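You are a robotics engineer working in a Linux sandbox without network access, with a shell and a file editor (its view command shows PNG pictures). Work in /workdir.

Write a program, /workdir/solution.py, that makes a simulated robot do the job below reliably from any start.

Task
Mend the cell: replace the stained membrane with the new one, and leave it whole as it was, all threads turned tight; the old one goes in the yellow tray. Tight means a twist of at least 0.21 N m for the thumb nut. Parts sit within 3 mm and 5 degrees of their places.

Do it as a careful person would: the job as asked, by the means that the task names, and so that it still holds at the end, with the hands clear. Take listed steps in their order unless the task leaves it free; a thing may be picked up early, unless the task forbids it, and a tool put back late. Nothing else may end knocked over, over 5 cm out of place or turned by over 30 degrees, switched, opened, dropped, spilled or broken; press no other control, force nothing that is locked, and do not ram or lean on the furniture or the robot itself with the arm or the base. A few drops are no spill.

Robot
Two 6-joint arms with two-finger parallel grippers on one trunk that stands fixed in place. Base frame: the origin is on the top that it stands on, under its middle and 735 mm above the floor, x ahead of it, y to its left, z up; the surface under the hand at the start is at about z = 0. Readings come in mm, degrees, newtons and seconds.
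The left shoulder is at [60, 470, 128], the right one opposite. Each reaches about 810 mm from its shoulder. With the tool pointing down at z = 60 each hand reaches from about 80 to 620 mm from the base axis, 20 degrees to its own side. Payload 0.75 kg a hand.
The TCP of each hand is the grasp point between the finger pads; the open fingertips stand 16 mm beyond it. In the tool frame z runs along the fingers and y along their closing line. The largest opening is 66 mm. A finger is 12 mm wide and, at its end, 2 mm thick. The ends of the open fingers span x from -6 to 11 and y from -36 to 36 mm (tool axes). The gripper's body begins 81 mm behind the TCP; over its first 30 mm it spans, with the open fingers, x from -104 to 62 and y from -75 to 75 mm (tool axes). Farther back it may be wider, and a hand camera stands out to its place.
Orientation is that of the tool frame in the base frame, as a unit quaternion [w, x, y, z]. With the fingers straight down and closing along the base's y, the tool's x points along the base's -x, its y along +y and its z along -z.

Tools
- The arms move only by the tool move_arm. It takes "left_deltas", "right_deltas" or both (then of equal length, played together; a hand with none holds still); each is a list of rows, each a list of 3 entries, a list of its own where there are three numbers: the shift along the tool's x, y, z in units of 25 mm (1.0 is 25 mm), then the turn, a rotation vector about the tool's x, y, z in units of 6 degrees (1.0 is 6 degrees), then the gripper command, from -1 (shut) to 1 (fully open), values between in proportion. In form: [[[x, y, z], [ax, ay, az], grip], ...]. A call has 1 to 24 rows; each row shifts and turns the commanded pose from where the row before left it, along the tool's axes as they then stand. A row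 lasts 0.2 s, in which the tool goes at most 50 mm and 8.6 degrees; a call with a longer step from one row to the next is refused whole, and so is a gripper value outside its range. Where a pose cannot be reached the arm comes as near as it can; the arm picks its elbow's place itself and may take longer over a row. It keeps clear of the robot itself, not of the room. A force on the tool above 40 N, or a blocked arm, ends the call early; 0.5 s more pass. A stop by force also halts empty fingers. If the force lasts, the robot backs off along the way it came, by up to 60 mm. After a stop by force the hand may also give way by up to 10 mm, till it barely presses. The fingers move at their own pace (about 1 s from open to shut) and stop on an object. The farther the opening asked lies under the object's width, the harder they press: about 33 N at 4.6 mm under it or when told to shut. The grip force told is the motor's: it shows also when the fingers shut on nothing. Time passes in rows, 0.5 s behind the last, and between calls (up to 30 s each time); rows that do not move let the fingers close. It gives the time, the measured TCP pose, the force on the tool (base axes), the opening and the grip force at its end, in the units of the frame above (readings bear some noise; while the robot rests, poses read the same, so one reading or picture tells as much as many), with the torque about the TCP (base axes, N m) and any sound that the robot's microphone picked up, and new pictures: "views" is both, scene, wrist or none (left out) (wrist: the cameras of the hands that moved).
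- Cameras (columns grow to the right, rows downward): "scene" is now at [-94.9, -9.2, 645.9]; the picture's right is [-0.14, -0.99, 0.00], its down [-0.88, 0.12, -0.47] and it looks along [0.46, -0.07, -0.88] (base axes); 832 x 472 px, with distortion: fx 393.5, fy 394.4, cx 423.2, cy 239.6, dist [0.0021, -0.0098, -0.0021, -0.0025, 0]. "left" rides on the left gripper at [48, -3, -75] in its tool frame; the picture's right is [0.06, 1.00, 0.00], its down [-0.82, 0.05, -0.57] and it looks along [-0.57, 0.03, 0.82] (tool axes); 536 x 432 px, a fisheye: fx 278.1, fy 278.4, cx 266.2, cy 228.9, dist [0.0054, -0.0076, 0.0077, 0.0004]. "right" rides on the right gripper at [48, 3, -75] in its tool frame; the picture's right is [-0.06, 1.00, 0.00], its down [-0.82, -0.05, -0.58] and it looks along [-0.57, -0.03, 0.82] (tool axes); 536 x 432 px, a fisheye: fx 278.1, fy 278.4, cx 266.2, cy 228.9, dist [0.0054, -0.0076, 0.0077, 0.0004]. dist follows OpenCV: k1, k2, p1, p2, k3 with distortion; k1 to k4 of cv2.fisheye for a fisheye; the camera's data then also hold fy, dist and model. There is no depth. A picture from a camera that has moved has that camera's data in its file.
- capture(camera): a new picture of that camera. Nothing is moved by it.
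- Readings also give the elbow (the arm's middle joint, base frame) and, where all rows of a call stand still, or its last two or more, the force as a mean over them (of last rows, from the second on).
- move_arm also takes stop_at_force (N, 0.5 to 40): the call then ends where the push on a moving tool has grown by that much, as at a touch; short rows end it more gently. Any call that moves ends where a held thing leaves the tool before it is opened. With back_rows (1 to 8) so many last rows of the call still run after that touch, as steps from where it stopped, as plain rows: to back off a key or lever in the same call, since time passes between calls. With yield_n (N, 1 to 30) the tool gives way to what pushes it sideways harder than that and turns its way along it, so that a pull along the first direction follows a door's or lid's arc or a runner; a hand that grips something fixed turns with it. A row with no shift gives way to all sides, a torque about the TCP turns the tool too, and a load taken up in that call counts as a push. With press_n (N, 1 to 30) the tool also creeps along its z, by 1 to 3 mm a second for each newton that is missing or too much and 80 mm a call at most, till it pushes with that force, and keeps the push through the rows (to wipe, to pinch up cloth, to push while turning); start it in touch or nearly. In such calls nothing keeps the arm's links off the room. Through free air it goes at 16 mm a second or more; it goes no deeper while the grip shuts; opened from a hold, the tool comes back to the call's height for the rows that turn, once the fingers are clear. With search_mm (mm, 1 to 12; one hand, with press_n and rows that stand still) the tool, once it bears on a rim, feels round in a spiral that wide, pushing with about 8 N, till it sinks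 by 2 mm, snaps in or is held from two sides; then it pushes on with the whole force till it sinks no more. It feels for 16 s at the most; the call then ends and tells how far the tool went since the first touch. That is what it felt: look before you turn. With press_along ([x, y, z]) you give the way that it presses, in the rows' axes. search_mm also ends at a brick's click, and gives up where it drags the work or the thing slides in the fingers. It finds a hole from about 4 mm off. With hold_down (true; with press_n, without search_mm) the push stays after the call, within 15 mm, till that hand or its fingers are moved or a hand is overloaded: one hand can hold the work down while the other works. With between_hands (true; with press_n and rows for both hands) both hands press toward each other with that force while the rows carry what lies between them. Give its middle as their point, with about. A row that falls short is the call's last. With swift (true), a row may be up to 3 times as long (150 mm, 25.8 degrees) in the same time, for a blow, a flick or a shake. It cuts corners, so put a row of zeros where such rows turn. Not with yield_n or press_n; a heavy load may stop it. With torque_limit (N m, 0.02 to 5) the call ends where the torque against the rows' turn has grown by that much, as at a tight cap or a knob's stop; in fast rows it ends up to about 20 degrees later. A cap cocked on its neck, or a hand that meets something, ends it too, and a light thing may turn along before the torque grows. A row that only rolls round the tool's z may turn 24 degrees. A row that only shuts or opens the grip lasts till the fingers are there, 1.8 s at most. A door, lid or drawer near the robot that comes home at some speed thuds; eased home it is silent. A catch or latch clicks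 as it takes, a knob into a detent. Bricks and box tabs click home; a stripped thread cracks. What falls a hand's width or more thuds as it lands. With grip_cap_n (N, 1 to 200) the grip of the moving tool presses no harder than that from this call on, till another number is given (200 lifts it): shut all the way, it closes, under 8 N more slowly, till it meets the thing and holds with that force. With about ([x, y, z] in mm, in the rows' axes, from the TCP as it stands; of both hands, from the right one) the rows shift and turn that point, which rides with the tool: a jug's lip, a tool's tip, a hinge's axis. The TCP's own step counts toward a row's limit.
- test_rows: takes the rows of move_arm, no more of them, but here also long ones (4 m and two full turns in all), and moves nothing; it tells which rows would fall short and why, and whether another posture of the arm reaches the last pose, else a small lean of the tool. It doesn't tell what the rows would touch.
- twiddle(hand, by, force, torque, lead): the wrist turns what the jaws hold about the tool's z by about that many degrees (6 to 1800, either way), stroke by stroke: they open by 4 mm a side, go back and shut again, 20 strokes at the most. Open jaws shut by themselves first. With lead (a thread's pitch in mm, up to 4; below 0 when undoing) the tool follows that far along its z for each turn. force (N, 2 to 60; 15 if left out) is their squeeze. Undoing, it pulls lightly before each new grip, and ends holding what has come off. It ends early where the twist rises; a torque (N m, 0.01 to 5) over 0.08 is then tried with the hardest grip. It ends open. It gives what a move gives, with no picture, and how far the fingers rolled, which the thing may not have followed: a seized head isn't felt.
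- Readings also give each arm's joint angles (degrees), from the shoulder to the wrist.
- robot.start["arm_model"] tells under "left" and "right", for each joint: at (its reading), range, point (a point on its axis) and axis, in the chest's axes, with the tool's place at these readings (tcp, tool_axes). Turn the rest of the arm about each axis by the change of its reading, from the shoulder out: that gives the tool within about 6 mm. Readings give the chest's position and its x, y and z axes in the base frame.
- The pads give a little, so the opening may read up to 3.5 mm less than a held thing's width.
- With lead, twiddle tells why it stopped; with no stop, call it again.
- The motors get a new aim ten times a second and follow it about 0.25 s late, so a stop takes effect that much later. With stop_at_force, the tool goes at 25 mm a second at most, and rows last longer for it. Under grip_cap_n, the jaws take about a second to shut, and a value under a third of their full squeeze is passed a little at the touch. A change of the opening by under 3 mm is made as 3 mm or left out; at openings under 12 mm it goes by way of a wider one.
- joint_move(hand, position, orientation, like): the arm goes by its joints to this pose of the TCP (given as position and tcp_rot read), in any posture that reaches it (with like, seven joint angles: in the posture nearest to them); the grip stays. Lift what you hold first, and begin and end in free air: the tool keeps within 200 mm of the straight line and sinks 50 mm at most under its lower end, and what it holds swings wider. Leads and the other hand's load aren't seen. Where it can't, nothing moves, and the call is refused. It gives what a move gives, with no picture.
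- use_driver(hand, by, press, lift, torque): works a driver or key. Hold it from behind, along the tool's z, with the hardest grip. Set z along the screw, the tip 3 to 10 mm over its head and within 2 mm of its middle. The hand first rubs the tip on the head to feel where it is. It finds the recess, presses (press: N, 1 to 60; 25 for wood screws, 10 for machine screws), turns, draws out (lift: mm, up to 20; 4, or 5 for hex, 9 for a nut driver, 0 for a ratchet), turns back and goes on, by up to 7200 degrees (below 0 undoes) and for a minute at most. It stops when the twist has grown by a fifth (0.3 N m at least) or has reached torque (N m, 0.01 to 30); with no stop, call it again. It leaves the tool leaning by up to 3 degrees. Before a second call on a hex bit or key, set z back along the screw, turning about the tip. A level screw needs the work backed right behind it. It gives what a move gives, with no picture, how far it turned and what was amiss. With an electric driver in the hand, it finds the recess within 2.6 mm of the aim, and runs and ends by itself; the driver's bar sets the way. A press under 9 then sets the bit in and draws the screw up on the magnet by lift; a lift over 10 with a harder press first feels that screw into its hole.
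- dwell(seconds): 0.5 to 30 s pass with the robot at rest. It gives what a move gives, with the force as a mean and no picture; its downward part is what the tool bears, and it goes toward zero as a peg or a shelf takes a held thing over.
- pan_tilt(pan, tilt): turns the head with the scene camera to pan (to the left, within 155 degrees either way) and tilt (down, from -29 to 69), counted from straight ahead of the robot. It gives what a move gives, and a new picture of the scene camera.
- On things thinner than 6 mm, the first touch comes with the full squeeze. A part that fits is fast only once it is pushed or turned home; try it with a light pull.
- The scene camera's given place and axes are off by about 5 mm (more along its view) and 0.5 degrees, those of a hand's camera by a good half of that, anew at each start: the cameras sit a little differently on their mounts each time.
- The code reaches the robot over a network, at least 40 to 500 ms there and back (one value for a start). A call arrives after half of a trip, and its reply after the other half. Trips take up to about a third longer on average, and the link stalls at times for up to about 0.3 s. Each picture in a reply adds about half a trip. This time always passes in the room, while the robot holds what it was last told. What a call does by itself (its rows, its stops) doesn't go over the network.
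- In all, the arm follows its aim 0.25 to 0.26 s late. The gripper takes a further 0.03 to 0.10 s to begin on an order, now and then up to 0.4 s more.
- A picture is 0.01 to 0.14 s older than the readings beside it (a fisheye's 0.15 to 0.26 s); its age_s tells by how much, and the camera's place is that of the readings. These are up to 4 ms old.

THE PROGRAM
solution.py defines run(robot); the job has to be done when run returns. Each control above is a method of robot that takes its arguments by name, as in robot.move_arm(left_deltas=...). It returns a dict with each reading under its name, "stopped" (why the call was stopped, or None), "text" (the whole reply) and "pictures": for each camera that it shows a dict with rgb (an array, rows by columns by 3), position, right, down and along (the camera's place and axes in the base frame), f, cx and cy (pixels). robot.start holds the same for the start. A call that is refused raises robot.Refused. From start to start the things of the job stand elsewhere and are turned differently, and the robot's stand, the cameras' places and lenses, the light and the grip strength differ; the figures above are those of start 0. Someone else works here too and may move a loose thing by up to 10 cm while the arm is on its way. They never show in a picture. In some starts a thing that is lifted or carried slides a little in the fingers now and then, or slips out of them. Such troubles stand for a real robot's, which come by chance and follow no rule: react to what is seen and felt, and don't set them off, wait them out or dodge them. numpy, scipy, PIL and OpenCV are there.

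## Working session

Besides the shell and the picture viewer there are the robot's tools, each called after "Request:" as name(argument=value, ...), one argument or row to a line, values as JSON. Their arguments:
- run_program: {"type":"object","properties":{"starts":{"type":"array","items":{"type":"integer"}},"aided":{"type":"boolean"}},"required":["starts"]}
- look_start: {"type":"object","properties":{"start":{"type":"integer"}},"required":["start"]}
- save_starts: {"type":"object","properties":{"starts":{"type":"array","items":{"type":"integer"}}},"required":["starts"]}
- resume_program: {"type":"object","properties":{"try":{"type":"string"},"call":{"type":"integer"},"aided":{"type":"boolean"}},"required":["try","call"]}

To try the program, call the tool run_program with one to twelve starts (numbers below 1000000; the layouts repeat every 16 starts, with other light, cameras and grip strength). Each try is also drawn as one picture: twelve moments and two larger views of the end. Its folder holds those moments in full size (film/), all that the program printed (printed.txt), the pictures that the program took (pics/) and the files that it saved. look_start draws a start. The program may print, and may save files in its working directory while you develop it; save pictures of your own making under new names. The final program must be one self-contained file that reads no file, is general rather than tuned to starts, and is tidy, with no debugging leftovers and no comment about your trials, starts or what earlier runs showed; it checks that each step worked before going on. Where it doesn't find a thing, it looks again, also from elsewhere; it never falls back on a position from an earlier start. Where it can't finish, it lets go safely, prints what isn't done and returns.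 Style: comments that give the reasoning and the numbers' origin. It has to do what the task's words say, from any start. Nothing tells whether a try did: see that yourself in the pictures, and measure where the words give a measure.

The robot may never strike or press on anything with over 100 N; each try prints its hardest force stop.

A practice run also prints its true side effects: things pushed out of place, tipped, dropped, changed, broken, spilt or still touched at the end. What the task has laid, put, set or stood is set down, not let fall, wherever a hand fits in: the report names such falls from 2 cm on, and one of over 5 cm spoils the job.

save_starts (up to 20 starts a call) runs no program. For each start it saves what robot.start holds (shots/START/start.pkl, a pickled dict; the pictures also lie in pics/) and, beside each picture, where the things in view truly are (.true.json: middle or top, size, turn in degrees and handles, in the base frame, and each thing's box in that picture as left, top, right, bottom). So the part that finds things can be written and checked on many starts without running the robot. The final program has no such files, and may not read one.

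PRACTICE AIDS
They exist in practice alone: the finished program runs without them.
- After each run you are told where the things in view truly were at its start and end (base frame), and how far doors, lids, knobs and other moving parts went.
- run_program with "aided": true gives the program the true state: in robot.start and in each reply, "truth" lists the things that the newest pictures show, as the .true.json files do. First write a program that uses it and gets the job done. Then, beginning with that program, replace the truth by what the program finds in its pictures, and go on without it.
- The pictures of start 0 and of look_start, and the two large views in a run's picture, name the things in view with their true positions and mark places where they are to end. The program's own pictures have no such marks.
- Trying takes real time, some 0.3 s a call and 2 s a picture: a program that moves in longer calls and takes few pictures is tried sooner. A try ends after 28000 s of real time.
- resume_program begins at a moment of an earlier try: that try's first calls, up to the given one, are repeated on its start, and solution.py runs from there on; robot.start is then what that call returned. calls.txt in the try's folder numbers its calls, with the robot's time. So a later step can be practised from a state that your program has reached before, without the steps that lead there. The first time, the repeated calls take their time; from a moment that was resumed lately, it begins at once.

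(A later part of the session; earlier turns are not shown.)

```bash
cd /workdir; sed -n 1,480p src/50_job.py
```

```text
# ---------------------------------------------------------------- the job

CLEAR = 114         # fingertips and what they hold travel at this height, over the nuts (102)
PITCH = 1.25        # of the studs' M8 thread
TIGHT = 0.21        # N m, as the task asks
TWIST = 0.32        # aimed at, as the reading is rough; the fingers slip on the knurl from about 0.4
TRAY_FLOOR = 4
REST_TOP = 18
SCENE_DOUBT = spread(2, 1, 0.5, 2)  # of a pose from the sweep


class Job:
    def __init__(self, robot):
        self.robot, self.cal = robot, Calibration()
        self.troubles = Trouble, robot.Refused, ValueError, cv2.error  # the last two: a picture with nothing to fit
        self.arms = [Arm(robot, side, self.cal) for side in ('left', 'right')]
        self.old = plate('stained membrane', 48, 6, (0.93, 0.83, 0.63), (88, 40))
        self.new = plate('new membrane', 48, 6, (1.05, 1.05, 1.05))
        self.covers = [plate('seal frame', 50, 6, (1.0, 0.39, 0.31), (76, 32)),
                       plate('feed spacer', 52, 7, (0.27, 0.48, 0.94), (76, 32)),
                       plate('cover block', 54, 16, (0.95, 0.92, 0.8)),
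                       plate('clamp plate', 56, 8, (0.85, 0.86, 0.87))]
        self.nuts = [nut('first thumb nut', STUD_U), nut('second thumb nut', -STUD_U)]
        self.tray = tray()
        self.stack = [self.old] + self.covers   # the plates on the cell, from the bottom up
        self.screwed = list(self.nuts)          # the nuts on their studs
        self.rest = None                        # where the new membrane's rest is
        self.table = Table()
        self.places = {}                        # spots kept free: name -> (thing, pose)
        self.scene_fix = np.eye(4)
        self.dark = None                        # the pixels that are dark in the first picture of the scene
        self.at_work, self.knows_cell = None, []
        self.astray = None                      # the thing that is not where it was last seen

    def steps(self):
        """Each can be begun again after trouble."""
        steps = [('find the cell, the tray and the new membrane', self.survey)]
        steps += [('take off the ' + n.name, partial(self.nut_off, n)) for n in self.nuts]
        pile = self.covers[::-1]
        steps += [('take off the ' + p.name, partial(self.plate_off, p, on)) for p, on in zip(pile, [None] + pile)]
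        steps += [('lay the stained membrane in the tray', self.scrap)]
        steps += [('put on the ' + p.name, partial(self.plate_on, p)) for p in [self.new] + self.covers]
        steps += [('screw on the ' + n.name, partial(self.nut_on, n)) for n in self.nuts]
        steps += [('tighten the ' + n.name, partial(self.tighten, n)) for n in self.nuts]
        steps += [('see that the stained membrane is still in the tray', self.scrap)]
        return steps + [('take the hands away', self.clear)]

    # ---- getting about

    def nearest(self, T):
        return min(self.arms, key=lambda arm: arm.distance(T))

    def arm_for(self, source, goal):
        """The arm to take up a thing that is to go to the goal: the one nearer to that, if it reaches."""
        arm = self.nearest(goal)
        return arm if arm.distance(source) < REACH else self.nearest(source)

    def above(self, arm, T):
        """The tool pose T, raised so far that the hand clears everything on the table."""
        under = TIP if arm.held is None else max(TIP, app(arm.hold, arm.held.corners())[:, 2].max())
        return shift(z=max(0, CLEAR + under - T[2, 3])) @ T

    def travel(self, arm, T, rest=3):
        """To the tool pose T, over everything on the table."""
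        if self.at_work not in (None, arm):
            self.park(self.at_work)
        self.at_work = arm
        if arm.winds_up(T):
            arm.go(self.above(arm, arm.where()))
            arm.roll_to(0)
        stations = [T]
        if np.linalg.norm(T[:2, 3] - arm.where()[:2, 3]) > 25:
            a, b = self.above(arm, arm.where()), self.above(arm, T)
            way = b[:2, 3] - a[:2, 3]
            closest = a[:2, 3] + np.clip(-a[:2, 3] @ way / (way @ way), 0, 1) * way
            stations = [a, b, T]
            if np.linalg.norm(closest) < 110:  # round the camera's mast
                stations.insert(1, pose(b[:3, :3], (130, closest[1], b[2, 3])))
        arm.go(*stations, rest=rest)
        if rest and arm.held_up(shift(z=3) @ T):
            raise Trouble('the %s hand is held up on its way down' % arm.side)

    def overhead(self, arm, T):
        """To the tool pose T for a look, but no nearer to the camera's mast than the hand can go."""
        self.travel(arm, shift(*T[:2, 3] * max(0, 125 / np.hypot(*T[:2, 3]) - 1)) @ T)
        arm.mounted = arm.mounted or arm.find_mount()

    def park(self, arm):
        """To its own side, where it hides nothing from the scene camera."""
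        self.at_work = arm
        self.travel(arm, flat(200, arm.sign * 330, 270, arm.sign * 110) @ DOWN, rest=0)
        self.at_work = None

    def clear(self):
        if self.at_work:
            self.park(self.at_work)

    # ---- looking

    def scene(self):
        return View(self.robot.capture(camera='scene')['pictures']['scene'])

    def seek(self, thing, heights, least):
        """Looks for a thing all over the table, ahead and, unless it is plain to see, to both sides."""
        finds = []
        for pan in [0] if thing.round else [0, 25, -25]:
            view = View(self.robot.pan_tilt(pan=pan, tilt=69)['pictures']['scene'])
            if thing.round:  # a nut is so small that only a new dark spot can be trusted
                view.blind = self.dark
            found = spot(view, self.scene_fix @ view.T, thing, heights, (200, 0), 420, SCENE_DOUBT)
            finds.append(self.best(thing, found))
            if finds[-1][0] > 1.5 * least:
                break
        if pan:
            self.robot.pan_tilt(pan=0, tilt=69)
        score, T, z = max(finds, key=lambda f: f[0])
        if score < least:
            raise Trouble('the %s is not to be seen' % thing.name)
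        thing.T = levelled(turned_like(T, thing.T) if thing.round else T, z)

    def best(self, thing, found):
        """The first of these finds that is neither the camera's mast nor another thing of much the same colour."""
        alike = [t for t in self.lying() + self.screwed
                 if t is not thing and t.T is not None and thing.likeness(t.colour) > 0.1]
        near = [25, 25, 20] if thing.round else [15, 15, 8]  # plates may lie on one another
        for score, T, z in found:
            top = app(T, [0, 0, thing.height])
            if np.hypot(*top[:2]) > 65 and not any((np.abs(app(t.T, [0, 0, t.height]) - top) < near).all()
                                                   for t in alike):
                return score, T, z
        return 0, None, 0

    def survey(self):
        for arm in self.arms:
            self.park(arm)
        self.scene_fix, cell = np.eye(4), whole_cell(self.stack)
        self.seek(cell, [0], 0.25)
        self.find_tray()
        self.seek(self.new, [REST_TOP], 0.2)
        self.rest = levelled(self.new.T, 0)
        view = self.scene()
        self.dark = cv2.dilate(np.uint8(self.nuts[0].likeness(view.img, view) > 0.3), np.ones((7, 7))) > 0
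        if not self.knows_cell:
            self.cal.x[-3:] = cell.T[0, 3], cell.T[1, 3], yaw_of(cell.T)
        links = self.links()
        for arm in self.arms:
            if any(arm is self.nearest(self.stud(n)) for n in self.nuts):
                self.learn_cell(arm)
        # The scene camera is off by up to 15 mm, but much alike for all things.
        self.scene_fix = shift(*(self.cal.cell() - cell.T)[:3, 3])
        self.tray.T, self.new.T, self.rest = (self.scene_fix @ T for T in (self.tray.T, self.new.T, self.rest))
        for n in self.nuts:
            n.T = self.stud(n) @ shift(z=self.height())
        self.table.update(view, self.scene_fix @ view.T, self.low_things() + self.high_things(), links)
        self.plan_places()

    def stud(self, nut):
        return self.cal.cell() @ shift(nut.u)

    def height(self):
        return SEAT + sum(p.height for p in self.stack)

    def look_at_cell(self, arm, view, doubt=np.zeros(6)):
        return arm.look(view, cell_shape(self.stack, [n.u for n in self.screwed]), self.cal.cell, doubt)

    def learn_cell(self, arm):
        """Looks at the cell from several sides, which tells its place and this arm's errors."""
        arm.set_jaws(66)
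        views = (40, 0, 185, 0), (70, 0, 135, 0), (40, 40, 135, 30), (40, -30, 150, -30), (15, 0, 135, 0)
        good = 0
        for u, v, z, yaw in 2 * views:
            self.travel(arm, arm.facing(self.cal.cell()) @ flat(u, arm.sign * v, z, arm.sign * yaw) @ DOWN)
            arm.mounted = arm.mounted or arm.find_mount()
            good += self.look_at_cell(arm, arm.picture()) is not None
            if good >= 5 and arm.mounted:
                self.knows_cell.append(arm)
                return
        raise Trouble('the %s hand does not make out the cell' % arm.side)

    def lying(self):
        away = self.stack + self.screwed + [arm.held for arm in self.arms] + [self.astray]
        return [t for t in [self.tray, self.old, self.new] + self.covers + self.nuts if t not in away]

    def fixtures(self, stack_top):
        """The corners of the rest, the cell without its studs, and the foot of the camera's mast."""
        cell = [app(self.cal.cell(), block(length, width, 0, top))
                for length, width, top in ((160, 69, 29), (206, 24, 6), (LENGTH, 56, stack_top))]
        return cell + [app(self.rest, block(110, 70, 0, REST_TOP)), octagon(106, 20)]

    def low_things(self, but=None):
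        """The corners of what the gripper's body passes over; it stays 98 mm above the table."""
        return self.fixtures(85) + [app(t.T, t.corners()) for t in self.lying() if t is not but]

    def high_things(self):
        """The studs with their nuts, and the mast."""
        return [app(self.cal.cell(), block(LENGTH, 2 * NUT_R, 0, 102)), block(60, 60, 0, 102)]

    def links(self):
        return [P for arm in self.arms for P in arm.links()]

    def relief(self, but):
        solids = self.fixtures(self.height()) + [octagon(66, 300)]  # the mast, and what the arm keeps off it
        solids += [app(self.stud(n), octagon(30, 102) if n in self.screwed else octagon(12, STUD_TOP))
                   for n in self.nuts]
        solids += [app(t.T, t.corners()) for t in self.lying() if t not in (but, self.tray)]
        solids += [app(self.tray.T, P) for s in (-1, 1) for P in
                   (block(6, 110, 0, 28) + [92 * s, 0, 0], block(190, 6, 0, 28) + [0, 52 * s, 0])]
        return self.table.relief(solids + [app(self.tray.T, block(190, 110, 0, TRAY_FLOOR))])

    def free_spot(self, thing, arms, near, leaning=False):
        kept = [app(T, P) for other, T in self.places.values() if other is not thing for P in Table.needs(other, 14)]
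        # A plate that slips between the cell and the pile needs room there to be taken up again.
        lane = [app(self.cal.cell(), corners_of(200, 236, 0))]
        lane += [app(self.places['pile'][1], corners_of(170, 100, 0))] if 'pile' in self.places else []
        low, high = self.low_things(thing), self.high_things()
        return self.table.room(thing, arms, near, low, high, kept, np.vstack(lane), leaning)

    def plan_places(self):
        """Keeps spots free: one that both arms reach, one for the pile and one for each nut."""
        cell, self.places = self.cal.cell(), {}
        wanted = [('between', self.new, self.arms, cell)]
        if all(self.arm_for(a, b).distance(b) < REACH for a, b in ((cell, self.tray.T), (self.new.T, cell))):
            wanted = []
        wanted += [('pile', self.covers[-1], [self.nearest(cell)], cell)]
        wanted += [(n.name, n, [self.nearest(self.stud(n))], self.stud(n)) for n in self.nuts]
        for name, thing, arms, near in wanted:
            T = self.free_spot(thing, arms, near)
            if T is not None:
                self.places[name] = thing, T

    def room(self, name, thing, arms):
        """The spot kept under this name if it is still free, else the nearest that is."""
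        view = self.scene()
        self.table.update(view, self.scene_fix @ view.T, self.low_things() + self.high_things(), self.links())
        T = self.free_spot(thing, arms, self.places.pop(name, (thing, self.cal.cell()))[1])
        if T is None:
            raise Trouble('there is no room for the ' + thing.name)
        self.places[name] = thing, T
        return T

    def tops(self, thing, T, margin=0):
        """The heights of what the thing could lie on at T, or within the margin of it."""
        cell = self.cal.cell()
        tops = [(self.tray.T, TRAY_FLOOR), (self.rest, REST_TOP), (cell, self.height()), (cell, STUD_TOP)]
        tops += [(t.T, t.T[2, 3] + t.height) for t in self.lying() if t not in (thing, self.tray) and t.flat]
        heights = {z for S, z in tops if over(S, T, 170 + 2 * margin, 90 + 2 * margin)}
        covered = over(self.tray.T, T, 170, 90) or over(self.rest, T, 110, 70) or over(cell, T, 160, 69)
        return heights if covered and not margin else heights | {0}

    def lay(self, thing, T):
        """Takes in that a thing is at T; flat on the table or on a known thing, if it is that near."""
        z = min(self.tops(thing, T), key=lambda z: abs(z - T[2, 3]))
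        thing.flat = abs(z - T[2, 3]) < 5 and tilt_of(T) < 4
        thing.T = levelled(T, z) if thing.flat else T

    def find(self, arm, thing, view):
        """Finds a thing that should lie flat about under the hand camera, or on the table near by."""
        found = spot(view, arm.eye(), thing, {thing.T[2, 3], 0}, thing.T[:2, 3], 130, spread(3, 3, 2, 3))
        score, T, z = self.best(thing, found)
        if score < 0.25:
            return False
        if thing.round:  # it stays turned as suits the hand
            T = turned_like(T, thing.T)
        T = arm.look(view, thing.shape, levelled(T, z), spread(10, 0.3, 0.3, 5), near=T)
        if T is not None:
            thing.T = levelled(T, z)
        return T is not None

    def look_again(self, arm, thing, view):
        """Whether the thing still lies where it did; takes its place more exactly."""
        T = arm.look(view, thing.shape, thing.T, spread(2.5, 0.3, 0.3, 2) if thing.flat else spread(3, 3, 4, 3))
        if T is None or thing.match(view, inv(arm.eye()) @ T) < 0.3:
            return False
        if thing.flat:
            thing.T = levelled(T, thing.T[2, 3])
        else:
            self.lay(thing, T)
        return True

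    def seen_at(self, arm, thing, T, doubt):
        """The thing's pose if it is to be seen at about T, else None."""
        view = self.picture(arm)
        seen = arm.look(view, thing.shape, T, doubt)
        return seen if seen is not None and thing.match(view, inv(arm.eye()) @ seen) > 0.3 else None

    def picture(self, arm):
        return self.measure(arm) if arm.held else arm.picture()

    def measure(self, arm):
        """Takes the pose of the held thing in the fingers. Returns the picture with the thing masked out."""
        view, thing = arm.picture(), arm.held
        for scale in (1, 4):
            # The jaws fix it across them, so it can only shift along x and z and turn about y.
            doubt = np.r_[1.5 * scale, 0.7, 1.2 * scale, np.radians([1, 1.5 * scale, 0.7])]
            found = fit(view, thing.shape, inv(arm.camera()) @ arm.hold, np.diag(doubt ** 2))
            if found.quality > 0.4 and thing.match(view, found.C) > 0.3:
                arm.hold = arm.camera() @ found.C
                view.blind |= thing.hides(view, found.C)
                return view
        raise Trouble('the %s is not to be seen in the fingers' % thing.name)

    # ---- taking and putting

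    def grip_pose(self, arm, thing, T):
        if thing.round:
            return arm.facing(T) @ shift(z=NUT_HEAD + TIP) @ DOWN
        # The tips stay above whatever the plate lies on, also on the low side of one that leans.
        least = 2.5 if thing in self.covers else 1.5  # in the pile, each lies on one that is 2 mm wider
        return arm.facing(T) @ shift(GRIP_U, 0, max(least, thing.height - 10, 7 * abs(T[2, 1])) + TIP) @ DOWN

    def shut_on(self, arm, thing, G, regrips=2):
        """Grips the thing at the tool pose G, from just above that."""
        arm.go(G @ shift(z=-3), step=8)
        arm.settle(G, across=2.0, along=0.7, tries=7)
        if np.abs(arm.error(G)[:3]).max() > (2.5 if thing.flat else 5):
            raise Trouble('the fingers do not get down beside the ' + thing.name)
        opening = arm.opening
        arm.jaws(0)
        if arm.opening > thing.squeezed + 0.35 and regrips:  # they have caught the plate below as well
            arm.jaws(opening)
            return self.shut_on(arm, thing, shift(z=1) @ G, regrips - 1)
        if not arm.grips(thing):
            raise Trouble('the fingers have missed the ' + thing.name)
        arm.held, arm.hold = thing, inv(G) @ turned_like(thing.T, G)
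        arm.hold[[0, 2], 3] = (inv(arm.where()) @ thing.T)[[0, 2], 3]

    def hover(self, arm, thing):
        """Finds the thing with the hand's camera, from above where it was."""
        G = shift(z=70) @ self.grip_pose(arm, thing, thing.T)
        if arm.held:  # from the side, or the load would hide it
            G = min((G @ shift(-25, v) for v in (-90, 90)), key=lambda T: abs(T[0, 3] - 230))
        else:
            arm.set_jaws(min(thing.width + 14, 66))
        self.overhead(arm, self.above(arm, G))
        find = self.find if thing.flat else self.look_again
        if not find(arm, thing, self.picture(arm)):
            self.astray = thing
            raise Trouble('the %s is not where it was' % thing.name)

    def grips(self, arm, thing, T):
        """Ways to take a thing that lies at T, the usual one first: the tool's pose and the opening."""
        if thing.round:
            turns = (0, 30, -30, 60, -60, 90) if thing.any_side else (0,)
            poses = [self.grip_pose(arm, thing, T @ turn('z', degrees)) for degrees in turns]
        else:
            poses = [self.grip_pose(arm, thing, T) @ shift(u) for u in (0, 12, -12, 24, -24)]
        return [(G, min(66, thing.width + 2 * air)) for air in (7, 4) for G in poses]

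    def ranked_grips(self, arm, thing):
        """The grips, each led by how many mm the hand would be in something else; the freest first."""
        relief = self.relief(thing)
        return sorted(((round(max(0, self.table.depth(relief, app(G, hand_points(opening))).max())), G, opening)
                       for G, opening in self.grips(arm, thing, thing.T)), key=lambda grip: grip[0])

    def take_from_table(self, arm, thing):
        self.hover(arm, thing)
        for _ in range(3):
            if not self.cramped(arm, thing):
                break
            if self.way_out(thing).any():  # under a leaning hand, a drag would tip the nut
                self.set_upright(thing)
            else:
                arm = self.drag(arm, thing)
            self.hover(arm, thing)
        _, G, opening = self.ranked_grips(arm, thing)[thing.misses % 3]
        grip = inv(thing.T) @ G
        arm.set_jaws(opening)
        thing.misses += 1  # until it is in the fingers
        for above in (50, 20):
            self.travel(arm, thing.T @ grip @ shift(z=-above))
            if not self.look_again(arm, thing, arm.picture()):
                raise Trouble('the %s has been moved' % thing.name)
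        self.shut_on(arm, thing, thing.T @ grip)
        thing.misses = 0
        arm.go(shift(z=35) @ arm.where(), step=10, rest=2)

    def take_from_cell(self, arm, thing):
        arm.set_jaws(thing.width + 14)
        for u, z in ((60, 135), (GRIP_U + 10, 125)):
            self.travel(arm, arm.facing(self.cal.cell()) @ shift(u, 0, z) @ DOWN)
            seen = self.look_at_cell(arm, arm.picture())
        if seen is None:
            raise Trouble('the cell does not look as it should')
        thing.T, thing.flat = self.cal.cell() @ shift(z=self.height() - thing.height), True
        G = self.grip_pose(arm, thing, thing.T)
        self.shut_on(arm, thing, G)
        thing.squeezed = arm.opening
        self.stack.remove(thing)
        arm.go(shift(z=CLEAR - thing.T[2, 3]) @ G, step=6, rest=2)

    def fetch(self, thing, goal=None):
        """Returns an arm that holds the thing and reaches the goal."""
        arm = next((arm for arm in self.arms if arm.held is thing), None)
        if arm is None:
            if thing in self.screwed:
                take, source = self.unscrew, self.stud(thing)
            elif thing in self.stack:
                take, source = self.take_from_cell, self.cal.cell()
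            else:
                take, source = self.take_from_table, thing.T
            arm = self.arm_for(source, source if goal is None else goal)
            if arm not in self.knows_cell and arm.distance(self.cal.cell()) < REACH:
                self.learn_cell(arm)
            take(arm, thing)
            arm = self.at_work
            self.measure(arm)
        if goal is not None and arm is not self.nearest(goal) and (thing.round or arm.distance(goal) >= REACH):
            self.put(arm, self.room('between', thing, self.arms))
            return self.fetch(thing, goal)
        return arm

    def lower(self, arm, T):
        """Lowers the held thing until it rests at about T. A hard push would make it slide."""
        for beyond in (1, 3.5, 6):
            arm.shake_to(arm.placing(shift(z=-beyond) @ T))
            if arm.held_pose()[2, 3] < T[2, 3] + 0.7 + 0.65 * beyond:  # the height may be read 3 mm off
                return
        raise Trouble('the %s does not come to rest at its place' % arm.held.name)

    def release(self, arm, T):
        thing = arm.held
        thing.T, thing.flat = levelled(arm.held_pose(), T[2, 3]), True
        # The arm's push is taken back first, or the fingers would sink as they open.
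        arm.play(arm.between(arm.command, arm.aim(arm.where()), 10))
        arm.jaws(thing.width + 10)
        arm.held = None

    def put(self, arm, T):
        """Sets the held thing down at T."""
        thing, T = arm.held, arm.facing(T)
        self.travel(arm, arm.placing(shift(z=35) @ T))
        self.measure(arm)
        arm.go(arm.placing(shift(z=9) @ T), step=8)
        arm.settle(arm.placing(shift(z=6) @ T), across=2, along=2, tries=3)
        self.lower(arm, T)
        self.release(arm, T)
        arm.go(shift(z=40) @ arm.where(), step=10, rest=3)
        if not self.look_again(arm, thing, arm.picture()):
            raise Trouble('the %s does not lie as it was put' % thing.name)

    # ---- the plates

    def plate_off(self, thing, below):
        """The plates are piled up, so that they come to hand in the order in which they go back."""
        arm = self.fetch(thing)
        if below and arm.distance(below.T) < REACH + 20:
            self.hover(arm, below)
            self.put(arm, below.T @ shift(z=below.height))
        else:
            self.put(arm, self.room('pile', thing, [arm]))

    def find_tray(self):
        self.clear()
        self.seek(self.tray, [0], 0.22)

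    def in_tray(self):
        place = app(inv(self.tray.T), self.old.T[:3, 3]) if self.old in self.lying() else np.inf
        return self.old.flat and (np.abs(place) < [70, 45, 14]).all()

    def scrap(self):
        if self.in_tray():
            self.find_tray()
            self.hover(self.nearest(self.old.T), self.old)
        if self.in_tray():
            return
        arm = self.fetch(self.old, self.tray.T)
        self.travel(arm, arm.placing(arm.facing(self.tray.T) @ shift(z=CLEAR)))
        # The scene camera sees in under the hand whether the tray is still there.
        view = self.scene()
        score, T, _ = spot(view, self.scene_fix @ view.T, self.tray, [0], self.tray.T[:2, 3], 130, SCENE_DOUBT)[0]
        if score < 0.2 or np.hypot(*gap(self.tray.T, T)[:2]) > 10 or abs(T[:3, 0] @ self.tray.T[:3, 1]) > 0.15:
            self.find_tray()
        # From just above the rim, the hand's camera sees that on both sides of the load.
        self.travel(arm, arm.placing(arm.facing(self.tray.T) @ shift(z=self.tray.height + 14)))
        T = self.seen_at(arm, self.tray, self.tray.T, spread(10, 2, 1, 4))
        if T is not None:
            self.tray.T = levelled(T, 0)
        self.put(arm, self.tray.T @ shift(z=TRAY_FLOOR))

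    def plate_on(self, thing):
```

```bash
cd /workdir; sed -n 480,930p src/50_job.py
```

```text
    def plate_on(self, thing):
        if thing in self.stack:
            return
        arm = self.fetch(thing, self.cal.cell())
        self.slide_home(arm, self.onto_studs(arm))

    def sight_studs(self, arm):
        """Measures the held thing and, past it or through its hole, the cell. Returns the cell's pose."""
        # The load bends the arm a little further than the filter knows.
        seen = self.look_at_cell(arm, self.measure(arm), spread(0.6, 0.3, 0, 0))
        return self.cal.cell() if seen is None else levelled(seen, 0)

    def shake_down(self, arm, place, z, tries):
        """Shakes the held thing down its studs to the height z, never pushing far beyond where it is.

        Where it sticks, it is tried ever farther aside. Returns the place at which it sank, or None.
        """
        stuck = 0
        while arm.held_pose()[2, 3] > z + 2:
            if stuck == tries:
                return None
            before = arm.held_pose()[2, 3]
            # Steps of the golden angle fill a disc evenly, here about 1.5 mm apart.
            aside = place @ shift(*app(turn('z', 137.5 * stuck), [0.85 * np.sqrt(max(0, stuck - 1)), 0, 0]))
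            T = arm.placing(aside @ shift(z=max(z - 3, before - 7)))
            arm.shake_to(T, 1.4 + 0.4 * min(stuck, 3))
            arm.correct(arm.error(T) * [0.5, 0.5, 0, 0.5, 0.5, 0.5])
            place, stuck = (aside, 0) if arm.held_pose()[2, 3] < before - 1.5 else (place, stuck + 1)
        return place

    def onto_studs(self, arm):
        cell = arm.facing(self.cal.cell())
        self.travel(arm, arm.placing(cell @ shift(z=CLEAR)))
        self.measure(arm)
        for tries in (4, 8, 14):
            arm.settle(arm.placing(cell @ shift(z=STUD_TOP + 7)), across=1.5, along=2, tries=3)
            cell = arm.facing(self.sight_studs(arm))
            arm.settle(arm.placing(cell @ shift(z=STUD_TOP + 4)), across=0.8, along=2, tries=4)
            place = self.shake_down(arm, cell, STUD_TOP - 7, tries)
            if place is not None:
                return place
            arm.go(arm.placing(cell @ shift(z=STUD_TOP + 9)), step=6, rest=2)
            self.measure(arm)
        raise Trouble('the %s does not go onto the studs' % arm.held.name)

    def slide_home(self, arm, cell):
        thing, T = arm.held, cell @ shift(z=self.height())
        # A plate that rubs on a stud catches on the ledge where the thread ends.
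        if self.shake_down(arm, cell, LEDGE - 5, 8) is None:
            raise Trouble('the %s sticks on the studs' % thing.name)
        if arm.held_pose()[2, 3] > T[2, 3] + 6:
            arm.go(arm.placing(shift(z=4) @ T), step=4)
        self.lower(arm, T)
        self.release(arm, T)
        arm.go(cell @ shift(GRIP_U, 0, CLEAR + TIP) @ DOWN, step=10, rest=3)
        if self.seen_at(arm, thing, T, spread(0.8, 0.4, 0.3, 0.6)) is None:
            self.astray = thing
            raise Trouble('the %s does not lie on the cell as it should' % thing.name)
        self.stack.append(thing)

    # ---- the nuts

    def onto_nut(self, arm, thing):
        """Brings the open fingers round the nut on its stud. Returns how high the nut's foot is."""
        arm.set_jaws(42)
        T = self.stud(thing) @ shift(z=self.height() + 3)
        self.travel(arm, shift(z=26) @ self.grip_pose(arm, thing, T))
        T = self.seen_at(arm, thing, T, spread(0.5, 3, 0, 0))
        if T is None:
            self.astray = thing
            raise Trouble('the %s is not to be seen on its stud' % thing.name)
        thing.T = levelled(T, max(T[2, 3], self.height()))
        G = self.grip_pose(arm, thing, shift(z=0.5) @ thing.T)
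        arm.go(shift(z=4) @ G, step=8)
        arm.settle(G, across=1.0, along=1.5)
        return thing.T[2, 3]

    def unscrew(self, arm, thing):
        self.onto_nut(arm, thing)
        home = arm.roll_at()
        for stroke in range(12):  # it takes some six turns
            arm.roll_to(ROLL)
            arm.jaws(0)
            if not arm.grips(thing):
                raise Trouble('the fingers have missed the ' + thing.name)
            low = arm.where()[2, 3]
            # Told to rise by 16 mm, the soft arm pulls with some 10 N; only a free nut lets it.
            arm.rise(16)
            arm.roll(-2 * ROLL)
            if arm.where()[2, 3] > low + 6:
                break
            arm.rise(-16 + PITCH * 2 * ROLL / 360)
            arm.jaws(40)
        else:
            raise Trouble('the %s does not come off' % thing.name)
        self.screwed.remove(thing)
        arm.held, arm.hold = thing, inv(shift(z=NUT_HEAD + TIP - 0.5) @ DOWN)
        arm.rise(12)
        arm.roll_to(home)

    def nut_off(self, thing):
        arm = self.fetch(thing)
        self.put(arm, self.room(thing.name, thing, [arm]))

    def grip_anew(self, arm, thing):
        """Takes the fingers back round the nut for the next clockwise stroke."""
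        arm.jaws(40)
        arm.roll_to(-ROLL)
        arm.jaws(0)
        if not arm.grips(thing):
            raise Trouble('the fingers have missed the ' + thing.name)

    def start_thread(self, arm):
        """Sets the held nut on its stud and gives it a turn. Tells whether the thread has taken."""
        thing = arm.held
        # From here the stud shows just beside the nut.
        self.travel(arm, arm.placing(arm.facing(self.stud(thing)) @ shift(-22, 0, CLEAR)))
        stud = arm.facing(self.sight_studs(arm) @ shift(thing.u))
        arm.go(arm.placing(stud @ shift(z=STUD_TOP + 10)))
        arm.settle(arm.placing(stud @ shift(z=STUD_TOP + 4)), across=0.7, along=2, tries=5)
        stud = self.shake_down(arm, stud, STUD_TOP - 4, 10)  # it sinks by 3 mm before the thread begins
        if stud is None:
            arm.rise(20)
            return False
        arm.shake_to(arm.placing(stud @ shift(z=STUD_TOP - 5)))
        arm.roll_to(ROLL, step=14, rise=-1, torque_limit=0.1)
        self.grip_anew(arm, thing)
        arm.roll(2 * ROLL, step=14, rise=-2 * PITCH, torque_limit=0.1)
        if arm.rise(20) > 5:
            return False
        arm.rise(-19)
        return True

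    def run_down(self, arm, thing, free=0):
        """Turns the nut until it meets the clamp plate; for so many strokes it is known to run free."""
        for stroke in range(9):
            self.grip_anew(arm, thing)
            # The stop comes a moment late, and fingers that slip on the knurl for long roll off it.
            step = 14 if stroke < free else 7
            if arm.roll(2 * ROLL, step=step, rise=-PITCH * 2 * ROLL / 360, torque_limit=0.06):
                arm.jaws(40)
                arm.go(self.above(arm, arm.where()), step=10)
                return
        raise Trouble('the %s does not come down' % thing.name)

    def nut_on(self, thing):
        if thing in self.screwed:
            arm = self.nearest(self.stud(thing))
            self.onto_nut(arm, thing)
            return self.run_down(arm, thing)
        arm = self.fetch(thing, self.stud(thing))
        if not any(self.start_thread(arm) for _ in range(3)):
            raise Trouble('the %s does not take on its stud' % thing.name)
        self.screwed.append(thing)
        arm.held, thing.T = None, self.stud(thing) @ shift(z=self.height())
        self.run_down(arm, thing, free=4)  # it takes some six turns in all

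    def tighten(self, thing):
        arm = self.nearest(self.stud(thing))
        if thing not in self.screwed:
            self.nut_on(thing)
        if self.onto_nut(arm, thing) > self.height() + 3:
            self.unscrew(arm, thing)
            raise Trouble('the %s stuck on its way down' % thing.name)
        # The wrist's own friction shows in the torque, so that is felt first, with the fingers open.
        arm.roll(-30)
        friction = []
        for _ in range(4):
            arm.roll(3, rest=2)
            friction.append(arm.moment[2])
        arm.jaws(0)
        twists = [0, 0]
        while len(twists) < 25 and min(twists[-2:]) < TWIST:  # it grows by 0.02 N m a degree
            arm.roll(2, rest=2)
            twists.append(arm.moment[2] - np.mean(friction))
        if np.mean(twists[-2:]) < 1.25 * TIGHT:
            self.run_down(arm, thing)
            raise Trouble('the %s took a twist of only %.2f N m' % (thing.name, max(twists)))
        arm.jaws(40)
        arm.go(self.above(arm, arm.where()), step=10)

    # ---- after trouble

    def raise_hand(self):
        """Brings the hand up. What has slipped out of it, or does not come along, is then astray."""
        arm = self.at_work
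        if arm is None:
            return
        if arm.held:
            arm.jaws(0)
            here, thing = arm.where(), arm.held
            thing.T = arm.held_pose()
            if arm.grips(thing):
                arm.go(self.above(arm, here), step=8, rest=2)
                if arm.error(self.above(arm, here))[2] < 10:
                    return
                arm.go(here, step=8)
            self.astray, arm.held = thing, None
        if arm.opening > 3:
            arm.jaws(min(66, arm.opening + 12))
        arm.go(self.above(arm, arm.where()), step=8, rest=2)

    def glance(self, arm, thing, T):
        """Whether the thing, fallen in any way, is to be seen with the hand at the level pose T."""
        self.overhead(arm, T @ DOWN)
        view, centre = arm.picture(), thing.T[:2, 3]
        if not thing.round:
            score, T, _ = self.best(thing, spot(view, arm.eye(), thing, [0, 20, 40, 65, 90], centre, 130,
                                                spread(5, 9, 10, 5)))
            if score > 0.35:
                self.lay(thing, T)
            return score > 0.35
        found = [how_it_lies(view, arm.eye(), thing, T) for z in self.tops(thing, thing.T, 130)
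                 for T in sweep(view, arm.eye(), thing, z, centre, 130, 4) if z in self.tops(thing, T)]
        # A nut scores about 20, other dark things up to 10, but the ribs of the membrane's rest up to 19.
        found = [(score * (0.6 if T[2, 3] == REST_TOP else 1), T, tip) for score, T, tip in found]
        score, T, tip = self.best(thing, sorted(found, key=lambda f: -f[0]))
        if score > 12:
            thing.T, thing.tip = T if tip % 180 else turned_like(T, thing.T), tip
        return score > 12

    def scan(self, thing, arm=None):
        """Looks for a thing with a hand's camera, from several sides."""
        arm = arm or self.nearest(thing.T)
        if arm.held:
            return False
        arm.set_jaws(66)
        near = arm.facing(levelled(thing.T, 0))
        for u, v in ((30, 0), (50, 60), (50, -60)):
            if self.glance(arm, thing, near @ shift(u, v, 150)):
                # How a nut lies is sure only where no finger hides a part of it.
                if not thing.round or self.glance(arm, thing, pose(near[:3, :3], thing.T[:3, 3]) @ shift(25, 0, 130)):
                    return True
        return False

    def locate(self, thing, arm=None):
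        with suppress(Trouble):  # where it was last seen may be out of reach
            if self.scan(thing, arm):
                return
        self.clear()
        self.seek(thing, [0, 20, 40], 0.15)
        if not self.scan(thing) and not any(arm.held for arm in self.arms):
            raise Trouble('the %s is not to be found' % thing.name)

    def cramped(self, arm, thing):
        """Whether a thing has to be moved before the hand has room for it, and rests on the table for that."""
        foot = min(app(thing.T, thing.corners()), key=lambda P: P[2])
        if foot[2] > 6 or over(self.tray.T, shift(*foot), 186, 106):
            return False
        if any(t is thing and np.hypot(*gap(T, thing.T)[:2]) < 8 for t, T in self.places.values()):
            return False
        return thing.misses > 1 or self.ranked_grips(arm, thing)[0][0] > 0

    def way_out(self, thing):
        """For a nut right beside the cell or the mast, the way straight out from that; else zero."""
        cell, radius = self.cal.cell(), np.hypot(*thing.T[:2, 3])
        if thing.round and radius < 110:
            return thing.T[:2, 3] / radius
        return np.sign((inv(cell) @ thing.T)[1, 3]) * cell[:2, 1] * (thing.round and over(cell, thing.T, 180, 136))

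    def drag_goal(self, arm, thing):
        """The cost, in mm of way, and the pose of the nearest place where this hand would have room for the thing."""
        relief, start = self.relief(thing), levelled(thing.T, 0)
        ways = grid(*[np.arange(-180, 181, 4)] * 2, 0)
        length, distance = (np.hypot(*P.T[:2]) for P in (ways, ways + start[:3, 3] - arm.shoulder))
        fine = (length > 10) & (ways[:, 0] + start[0, 3] > 50) & (distance > 215) & (distance < REACH - 15)
        ways, length = ways[fine], length[fine]
        sole = grid(*(np.linspace(-size / 2, size / 2, size // 12 + 1) for size in (thing.length, thing.width)), 1)
        goals = [(np.inf, None)]
        for extra in (0,) if thing.any_side else (0, 20, -20, 40, -40):
            passed = [app(start @ turn('z', k * extra), sole) + k * ways[:, None] for k in np.linspace(0.1, 1, 10)]
            # To push a nut along makes a plate's way about five times as dear.
            cost = length * (1 + 40 * np.mean([(self.table.depth(relief, P) > 0).mean(1) for P in passed], 0))
            T = start @ turn('z', extra)
            needs = np.array([np.vstack([app(T, sole), app(G, hand_points(opening))])
                              for G, opening in self.grips(arm, thing, T)])
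            for air, price in ((10, abs(extra)), (4, abs(extra) + 40)):  # a drag ends some 5 mm off
                grown = cv2.dilate(relief, cv2.getStructuringElement(cv2.MORPH_ELLIPSE, (air + 1,) * 2))
                for k in np.argsort(cost):
                    if cost[k] + price > goals[-1][0]:
                        break
                    if self.table.depth(grown, needs + ways[k]).max(1).min() < 0:
                        goals.append((cost[k] + price, shift(*ways[k]) @ T))
        return goals[-1]

    def press_pose(self, arm, thing, move, opening):
        """The tool pose with the fingertips on the thing's top from which the hand can best make the move, or None."""
        relief, hand, found = self.relief(thing), hand_points(opening), []
        top = 2 * NUT_R - 3 if thing.tip % 180 else thing.height
        solid = [0] * (thing.window is None) + [STUD_U, -STUD_U] * (not thing.round)
        for u, yaw, lean in product(solid, (0, 180, 90, 270), (0, 25, -25)):
            G = flat(*app(thing.T, [u, 0, top]), yaw_of(arm.facing(thing.T)) + yaw)
            G = G @ turn('y', lean) @ shift(-TIP_X, 0, TIP) @ DOWN
            path = [G] + arm.between(G, move @ G, 8)
            depth = max(self.table.depth(relief, app(T, hand)).max() for T in path)
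            # Both tips should bear alike, and near its shoulder the arm is too stiff to press lightly.
            cost = 100 * abs(G[:3, 1] @ thing.T[:3, 2]) + max(0, 280 - min(map(arm.distance, path)))
            if depth < 3:
                found.append((cost + 20 * max(depth, 0) + abs(lean) + abs(u) / 5 + 10 * (yaw > 0), G))
        return next((G for _, G in sorted(found, key=lambda f: f[0])
                     if arm.reaches(self.above(arm, G), G, move @ G)), None)

    def drag(self, arm, thing):
        """Draws the thing free, if there is a way, with the fingertips pressed on its top. Returns the arm at it."""
        arms = [a for a in self.arms if a is arm or a in self.knows_cell and a.distance(thing.T) < REACH]
        if len(arms) > 1:  # the other arm takes over if it has a much freer way
            arm = min(arms, key=lambda a: self.drag_goal(a, thing)[0] + 100 * (a is not arm))
        if arm is not self.at_work:
            self.locate(thing, arm)
        T, opening = self.drag_goal(arm, thing)[1], 14 if thing.round else 20
        if T is None:
            return arm
        move = T @ inv(levelled(thing.T, 0))
        if thing.any_side:  # the fingers then spread along what is in the way
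            thing.T = heading(thing.T, T[:2, 3])
        G = self.press_pose(arm, thing, move, opening)
        if G is None:
            return arm
        arm.set_jaws(opening)
        self.travel(arm, shift(z=18) @ G)
        arm.settle(shift(z=8) @ G, across=2, along=2, tries=3)
        if np.abs(arm.error(shift(z=8) @ G)[:3]).max() > 5:
            raise Trouble('the fingers do not get down onto the ' + thing.name)
        press = shift(z=-np.clip(arm.distance(G) / 80, 3, 6))  # about 6 N
        arm.go(press @ G, step=4, rest=3)
        G = press @ shift(z=-arm.error(G)[2]) @ G  # from where they touch
        arm.go(G, move @ G, step=4, rest=3)
        arm.go(shift(*np.clip(arm.error(move @ G)[:2], -10, 10)) @ move @ G, step=4, rest=3)  # the loaded arm trails
        arm.go(shift(z=30) @ arm.where(), step=8)
        thing.T, thing.misses = T, 0
        if not thing.flat:  # it may have slid off its support on the way, or not at all
            self.locate(thing, arm)
        return arm

    def turn_over(self, arm, thing, S):
        """Takes a fallen nut and sets it down at S, leaning along its x, which turns the nut towards upright.

        The gripper's body lets the hand lean by 45 degrees with its camera low, and by 35 the other way.
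        A nut that is upside down falls back unless it gets both, so it is first brought to S as it is.
        So is one that stands upright beside something tall.
        """
        lean, turned = 0, 45
        if thing.tip == 0:
            lean, turned, thing.T = -20, 0, heading(thing.T, thing.T[:2, 3] - self.way_out(thing))
        elif thing.tip == 180 and np.hypot(*gap(S, thing.T)[:2]) < 12:
            lean, turned, thing.T = 35, 80, turned_like(thing.T, S)
        elif thing.tip == 180:
            turned, thing.T = 0, arm.facing(thing.T) @ turn('z', 180)
        N = thing.T @ tipped(thing.tip)
        G = pose(thing.T[:3, :3], app(N, [0, 0, NUT_MIDDLE])) @ turn('y', lean) @ turn('z', 180)
        G = G @ shift(-TIP_X, 0, TIP - 2.5) @ DOWN
        arm.set_jaws(50)
        self.travel(arm, G @ shift(z=-45))
        seen = arm.look(arm.picture(), thing.shape, N, spread(3, 3, 3, 3))
        if seen is None:
            raise Trouble('the %s has rolled on' % thing.name)
        N, G = (shift(*(seen - N)[:2, 3]) @ T for T in (N, G))
        arm.go(G @ shift(z=-3), step=8)
        arm.settle(G, across=2.0, along=1.2, tries=4)
        arm.jaws(0)
        if not arm.grips(thing):
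            raise Trouble('the fingers have missed the ' + thing.name)
        grip = inv(N) @ arm.where()
        # If it does not get down there, it goes back.
        for T, tip in ((S @ turn('z', 180), thing.tip - turned), (thing.T, thing.tip)):
            thing.T, P = T, T @ tipped(tip) @ grip
            arm.go(self.above(arm, arm.where()), step=10)
            self.travel(arm, shift(z=20) @ P)
            arm.settle(shift(z=6) @ P, across=3, along=2, tries=3)
            arm.shake_to(shift(z=-2) @ P)
            if arm.error(P)[2] > -6:
                break
        arm.jaws(50)
        arm.go(P @ shift(z=-50), step=10)

    def set_upright(self, thing):
        arm = self.nearest(thing.T)
        for aside in (-65, 65):  # leaning straight towards the shoulder would stretch the wrist out
            near = heading(levelled(thing.T, 0), arm.shoulder[:2]) @ turn('z', aside * arm.sign)
            S = self.free_spot(thing, [arm], near, leaning=True)
            if S is not None:
                break
        else:
            raise Trouble('there is no room to turn the %s over' % thing.name)
        for _ in range(7):  # from upside down it takes four rounds
            if thing.tip and np.hypot(*gap(S, thing.T)[:2]) > 25 and self.cramped(arm, thing):
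                self.drag(arm, thing)
            else:
                self.turn_over(arm, thing, S)
            self.locate(thing)
            if not thing.tip:
                return
        raise Trouble('the %s does not come to lie upright' % thing.name)

    def trace(self, thing):
        """Finds a thing that has slipped or been moved, and takes in whether it is on the cell."""
        if thing in self.screwed:
            self.screwed.remove(thing)
        self.locate(thing)
        if thing.tip:
            self.set_upright(thing)
        x, y, z = app(inv(self.cal.cell()), thing.T[:3, 3])
        if thing.round and np.hypot(x - thing.u, y) < 4 and self.height() - 5 < z < STUD_TOP + 3:
            self.screwed.append(thing)
        elif not thing.round and np.hypot(x, y) < 4 and thing.flat and abs(z - self.height()) < 1:
            self.stack.append(thing)

    def recover(self):
        self.raise_hand()
        if self.astray:
            self.trace(self.astray)
            self.astray = None
            self.find_tray()  # whatever moved the one may have moved the other

    def set_down(self):
        """Puts what the hand still holds on a free spot."""
        arm = self.at_work
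        T = self.free_spot(arm.held, [arm], levelled(arm.held_pose(), 0)) if arm and arm.held else None
        if T is not None:
            self.travel(arm, arm.placing(shift(z=20) @ arm.facing(T)))
            arm.go(arm.placing(arm.facing(T)), step=4, rest=3)
            self.release(arm, T)

    def give_up(self):
        for action in (self.raise_hand, self.set_down, self.raise_hand, self.clear):
            with suppress(*self.troubles):
                action()


def run(robot):
    job = Job(robot)
    steps = job.steps()
    for k, (what, step) in enumerate(steps):
        for attempt in range(8):
            try:
                if attempt:
                    job.recover()
                step()
                break
            except job.troubles as trouble:
                print('Trouble while trying to %s: %s.' % (what, trouble))
        else:
            job.give_up()
            print('Not done: %s.' % '; '.join(what for what, _ in steps[k:]))
            return
    print('The cell is mended.')
```

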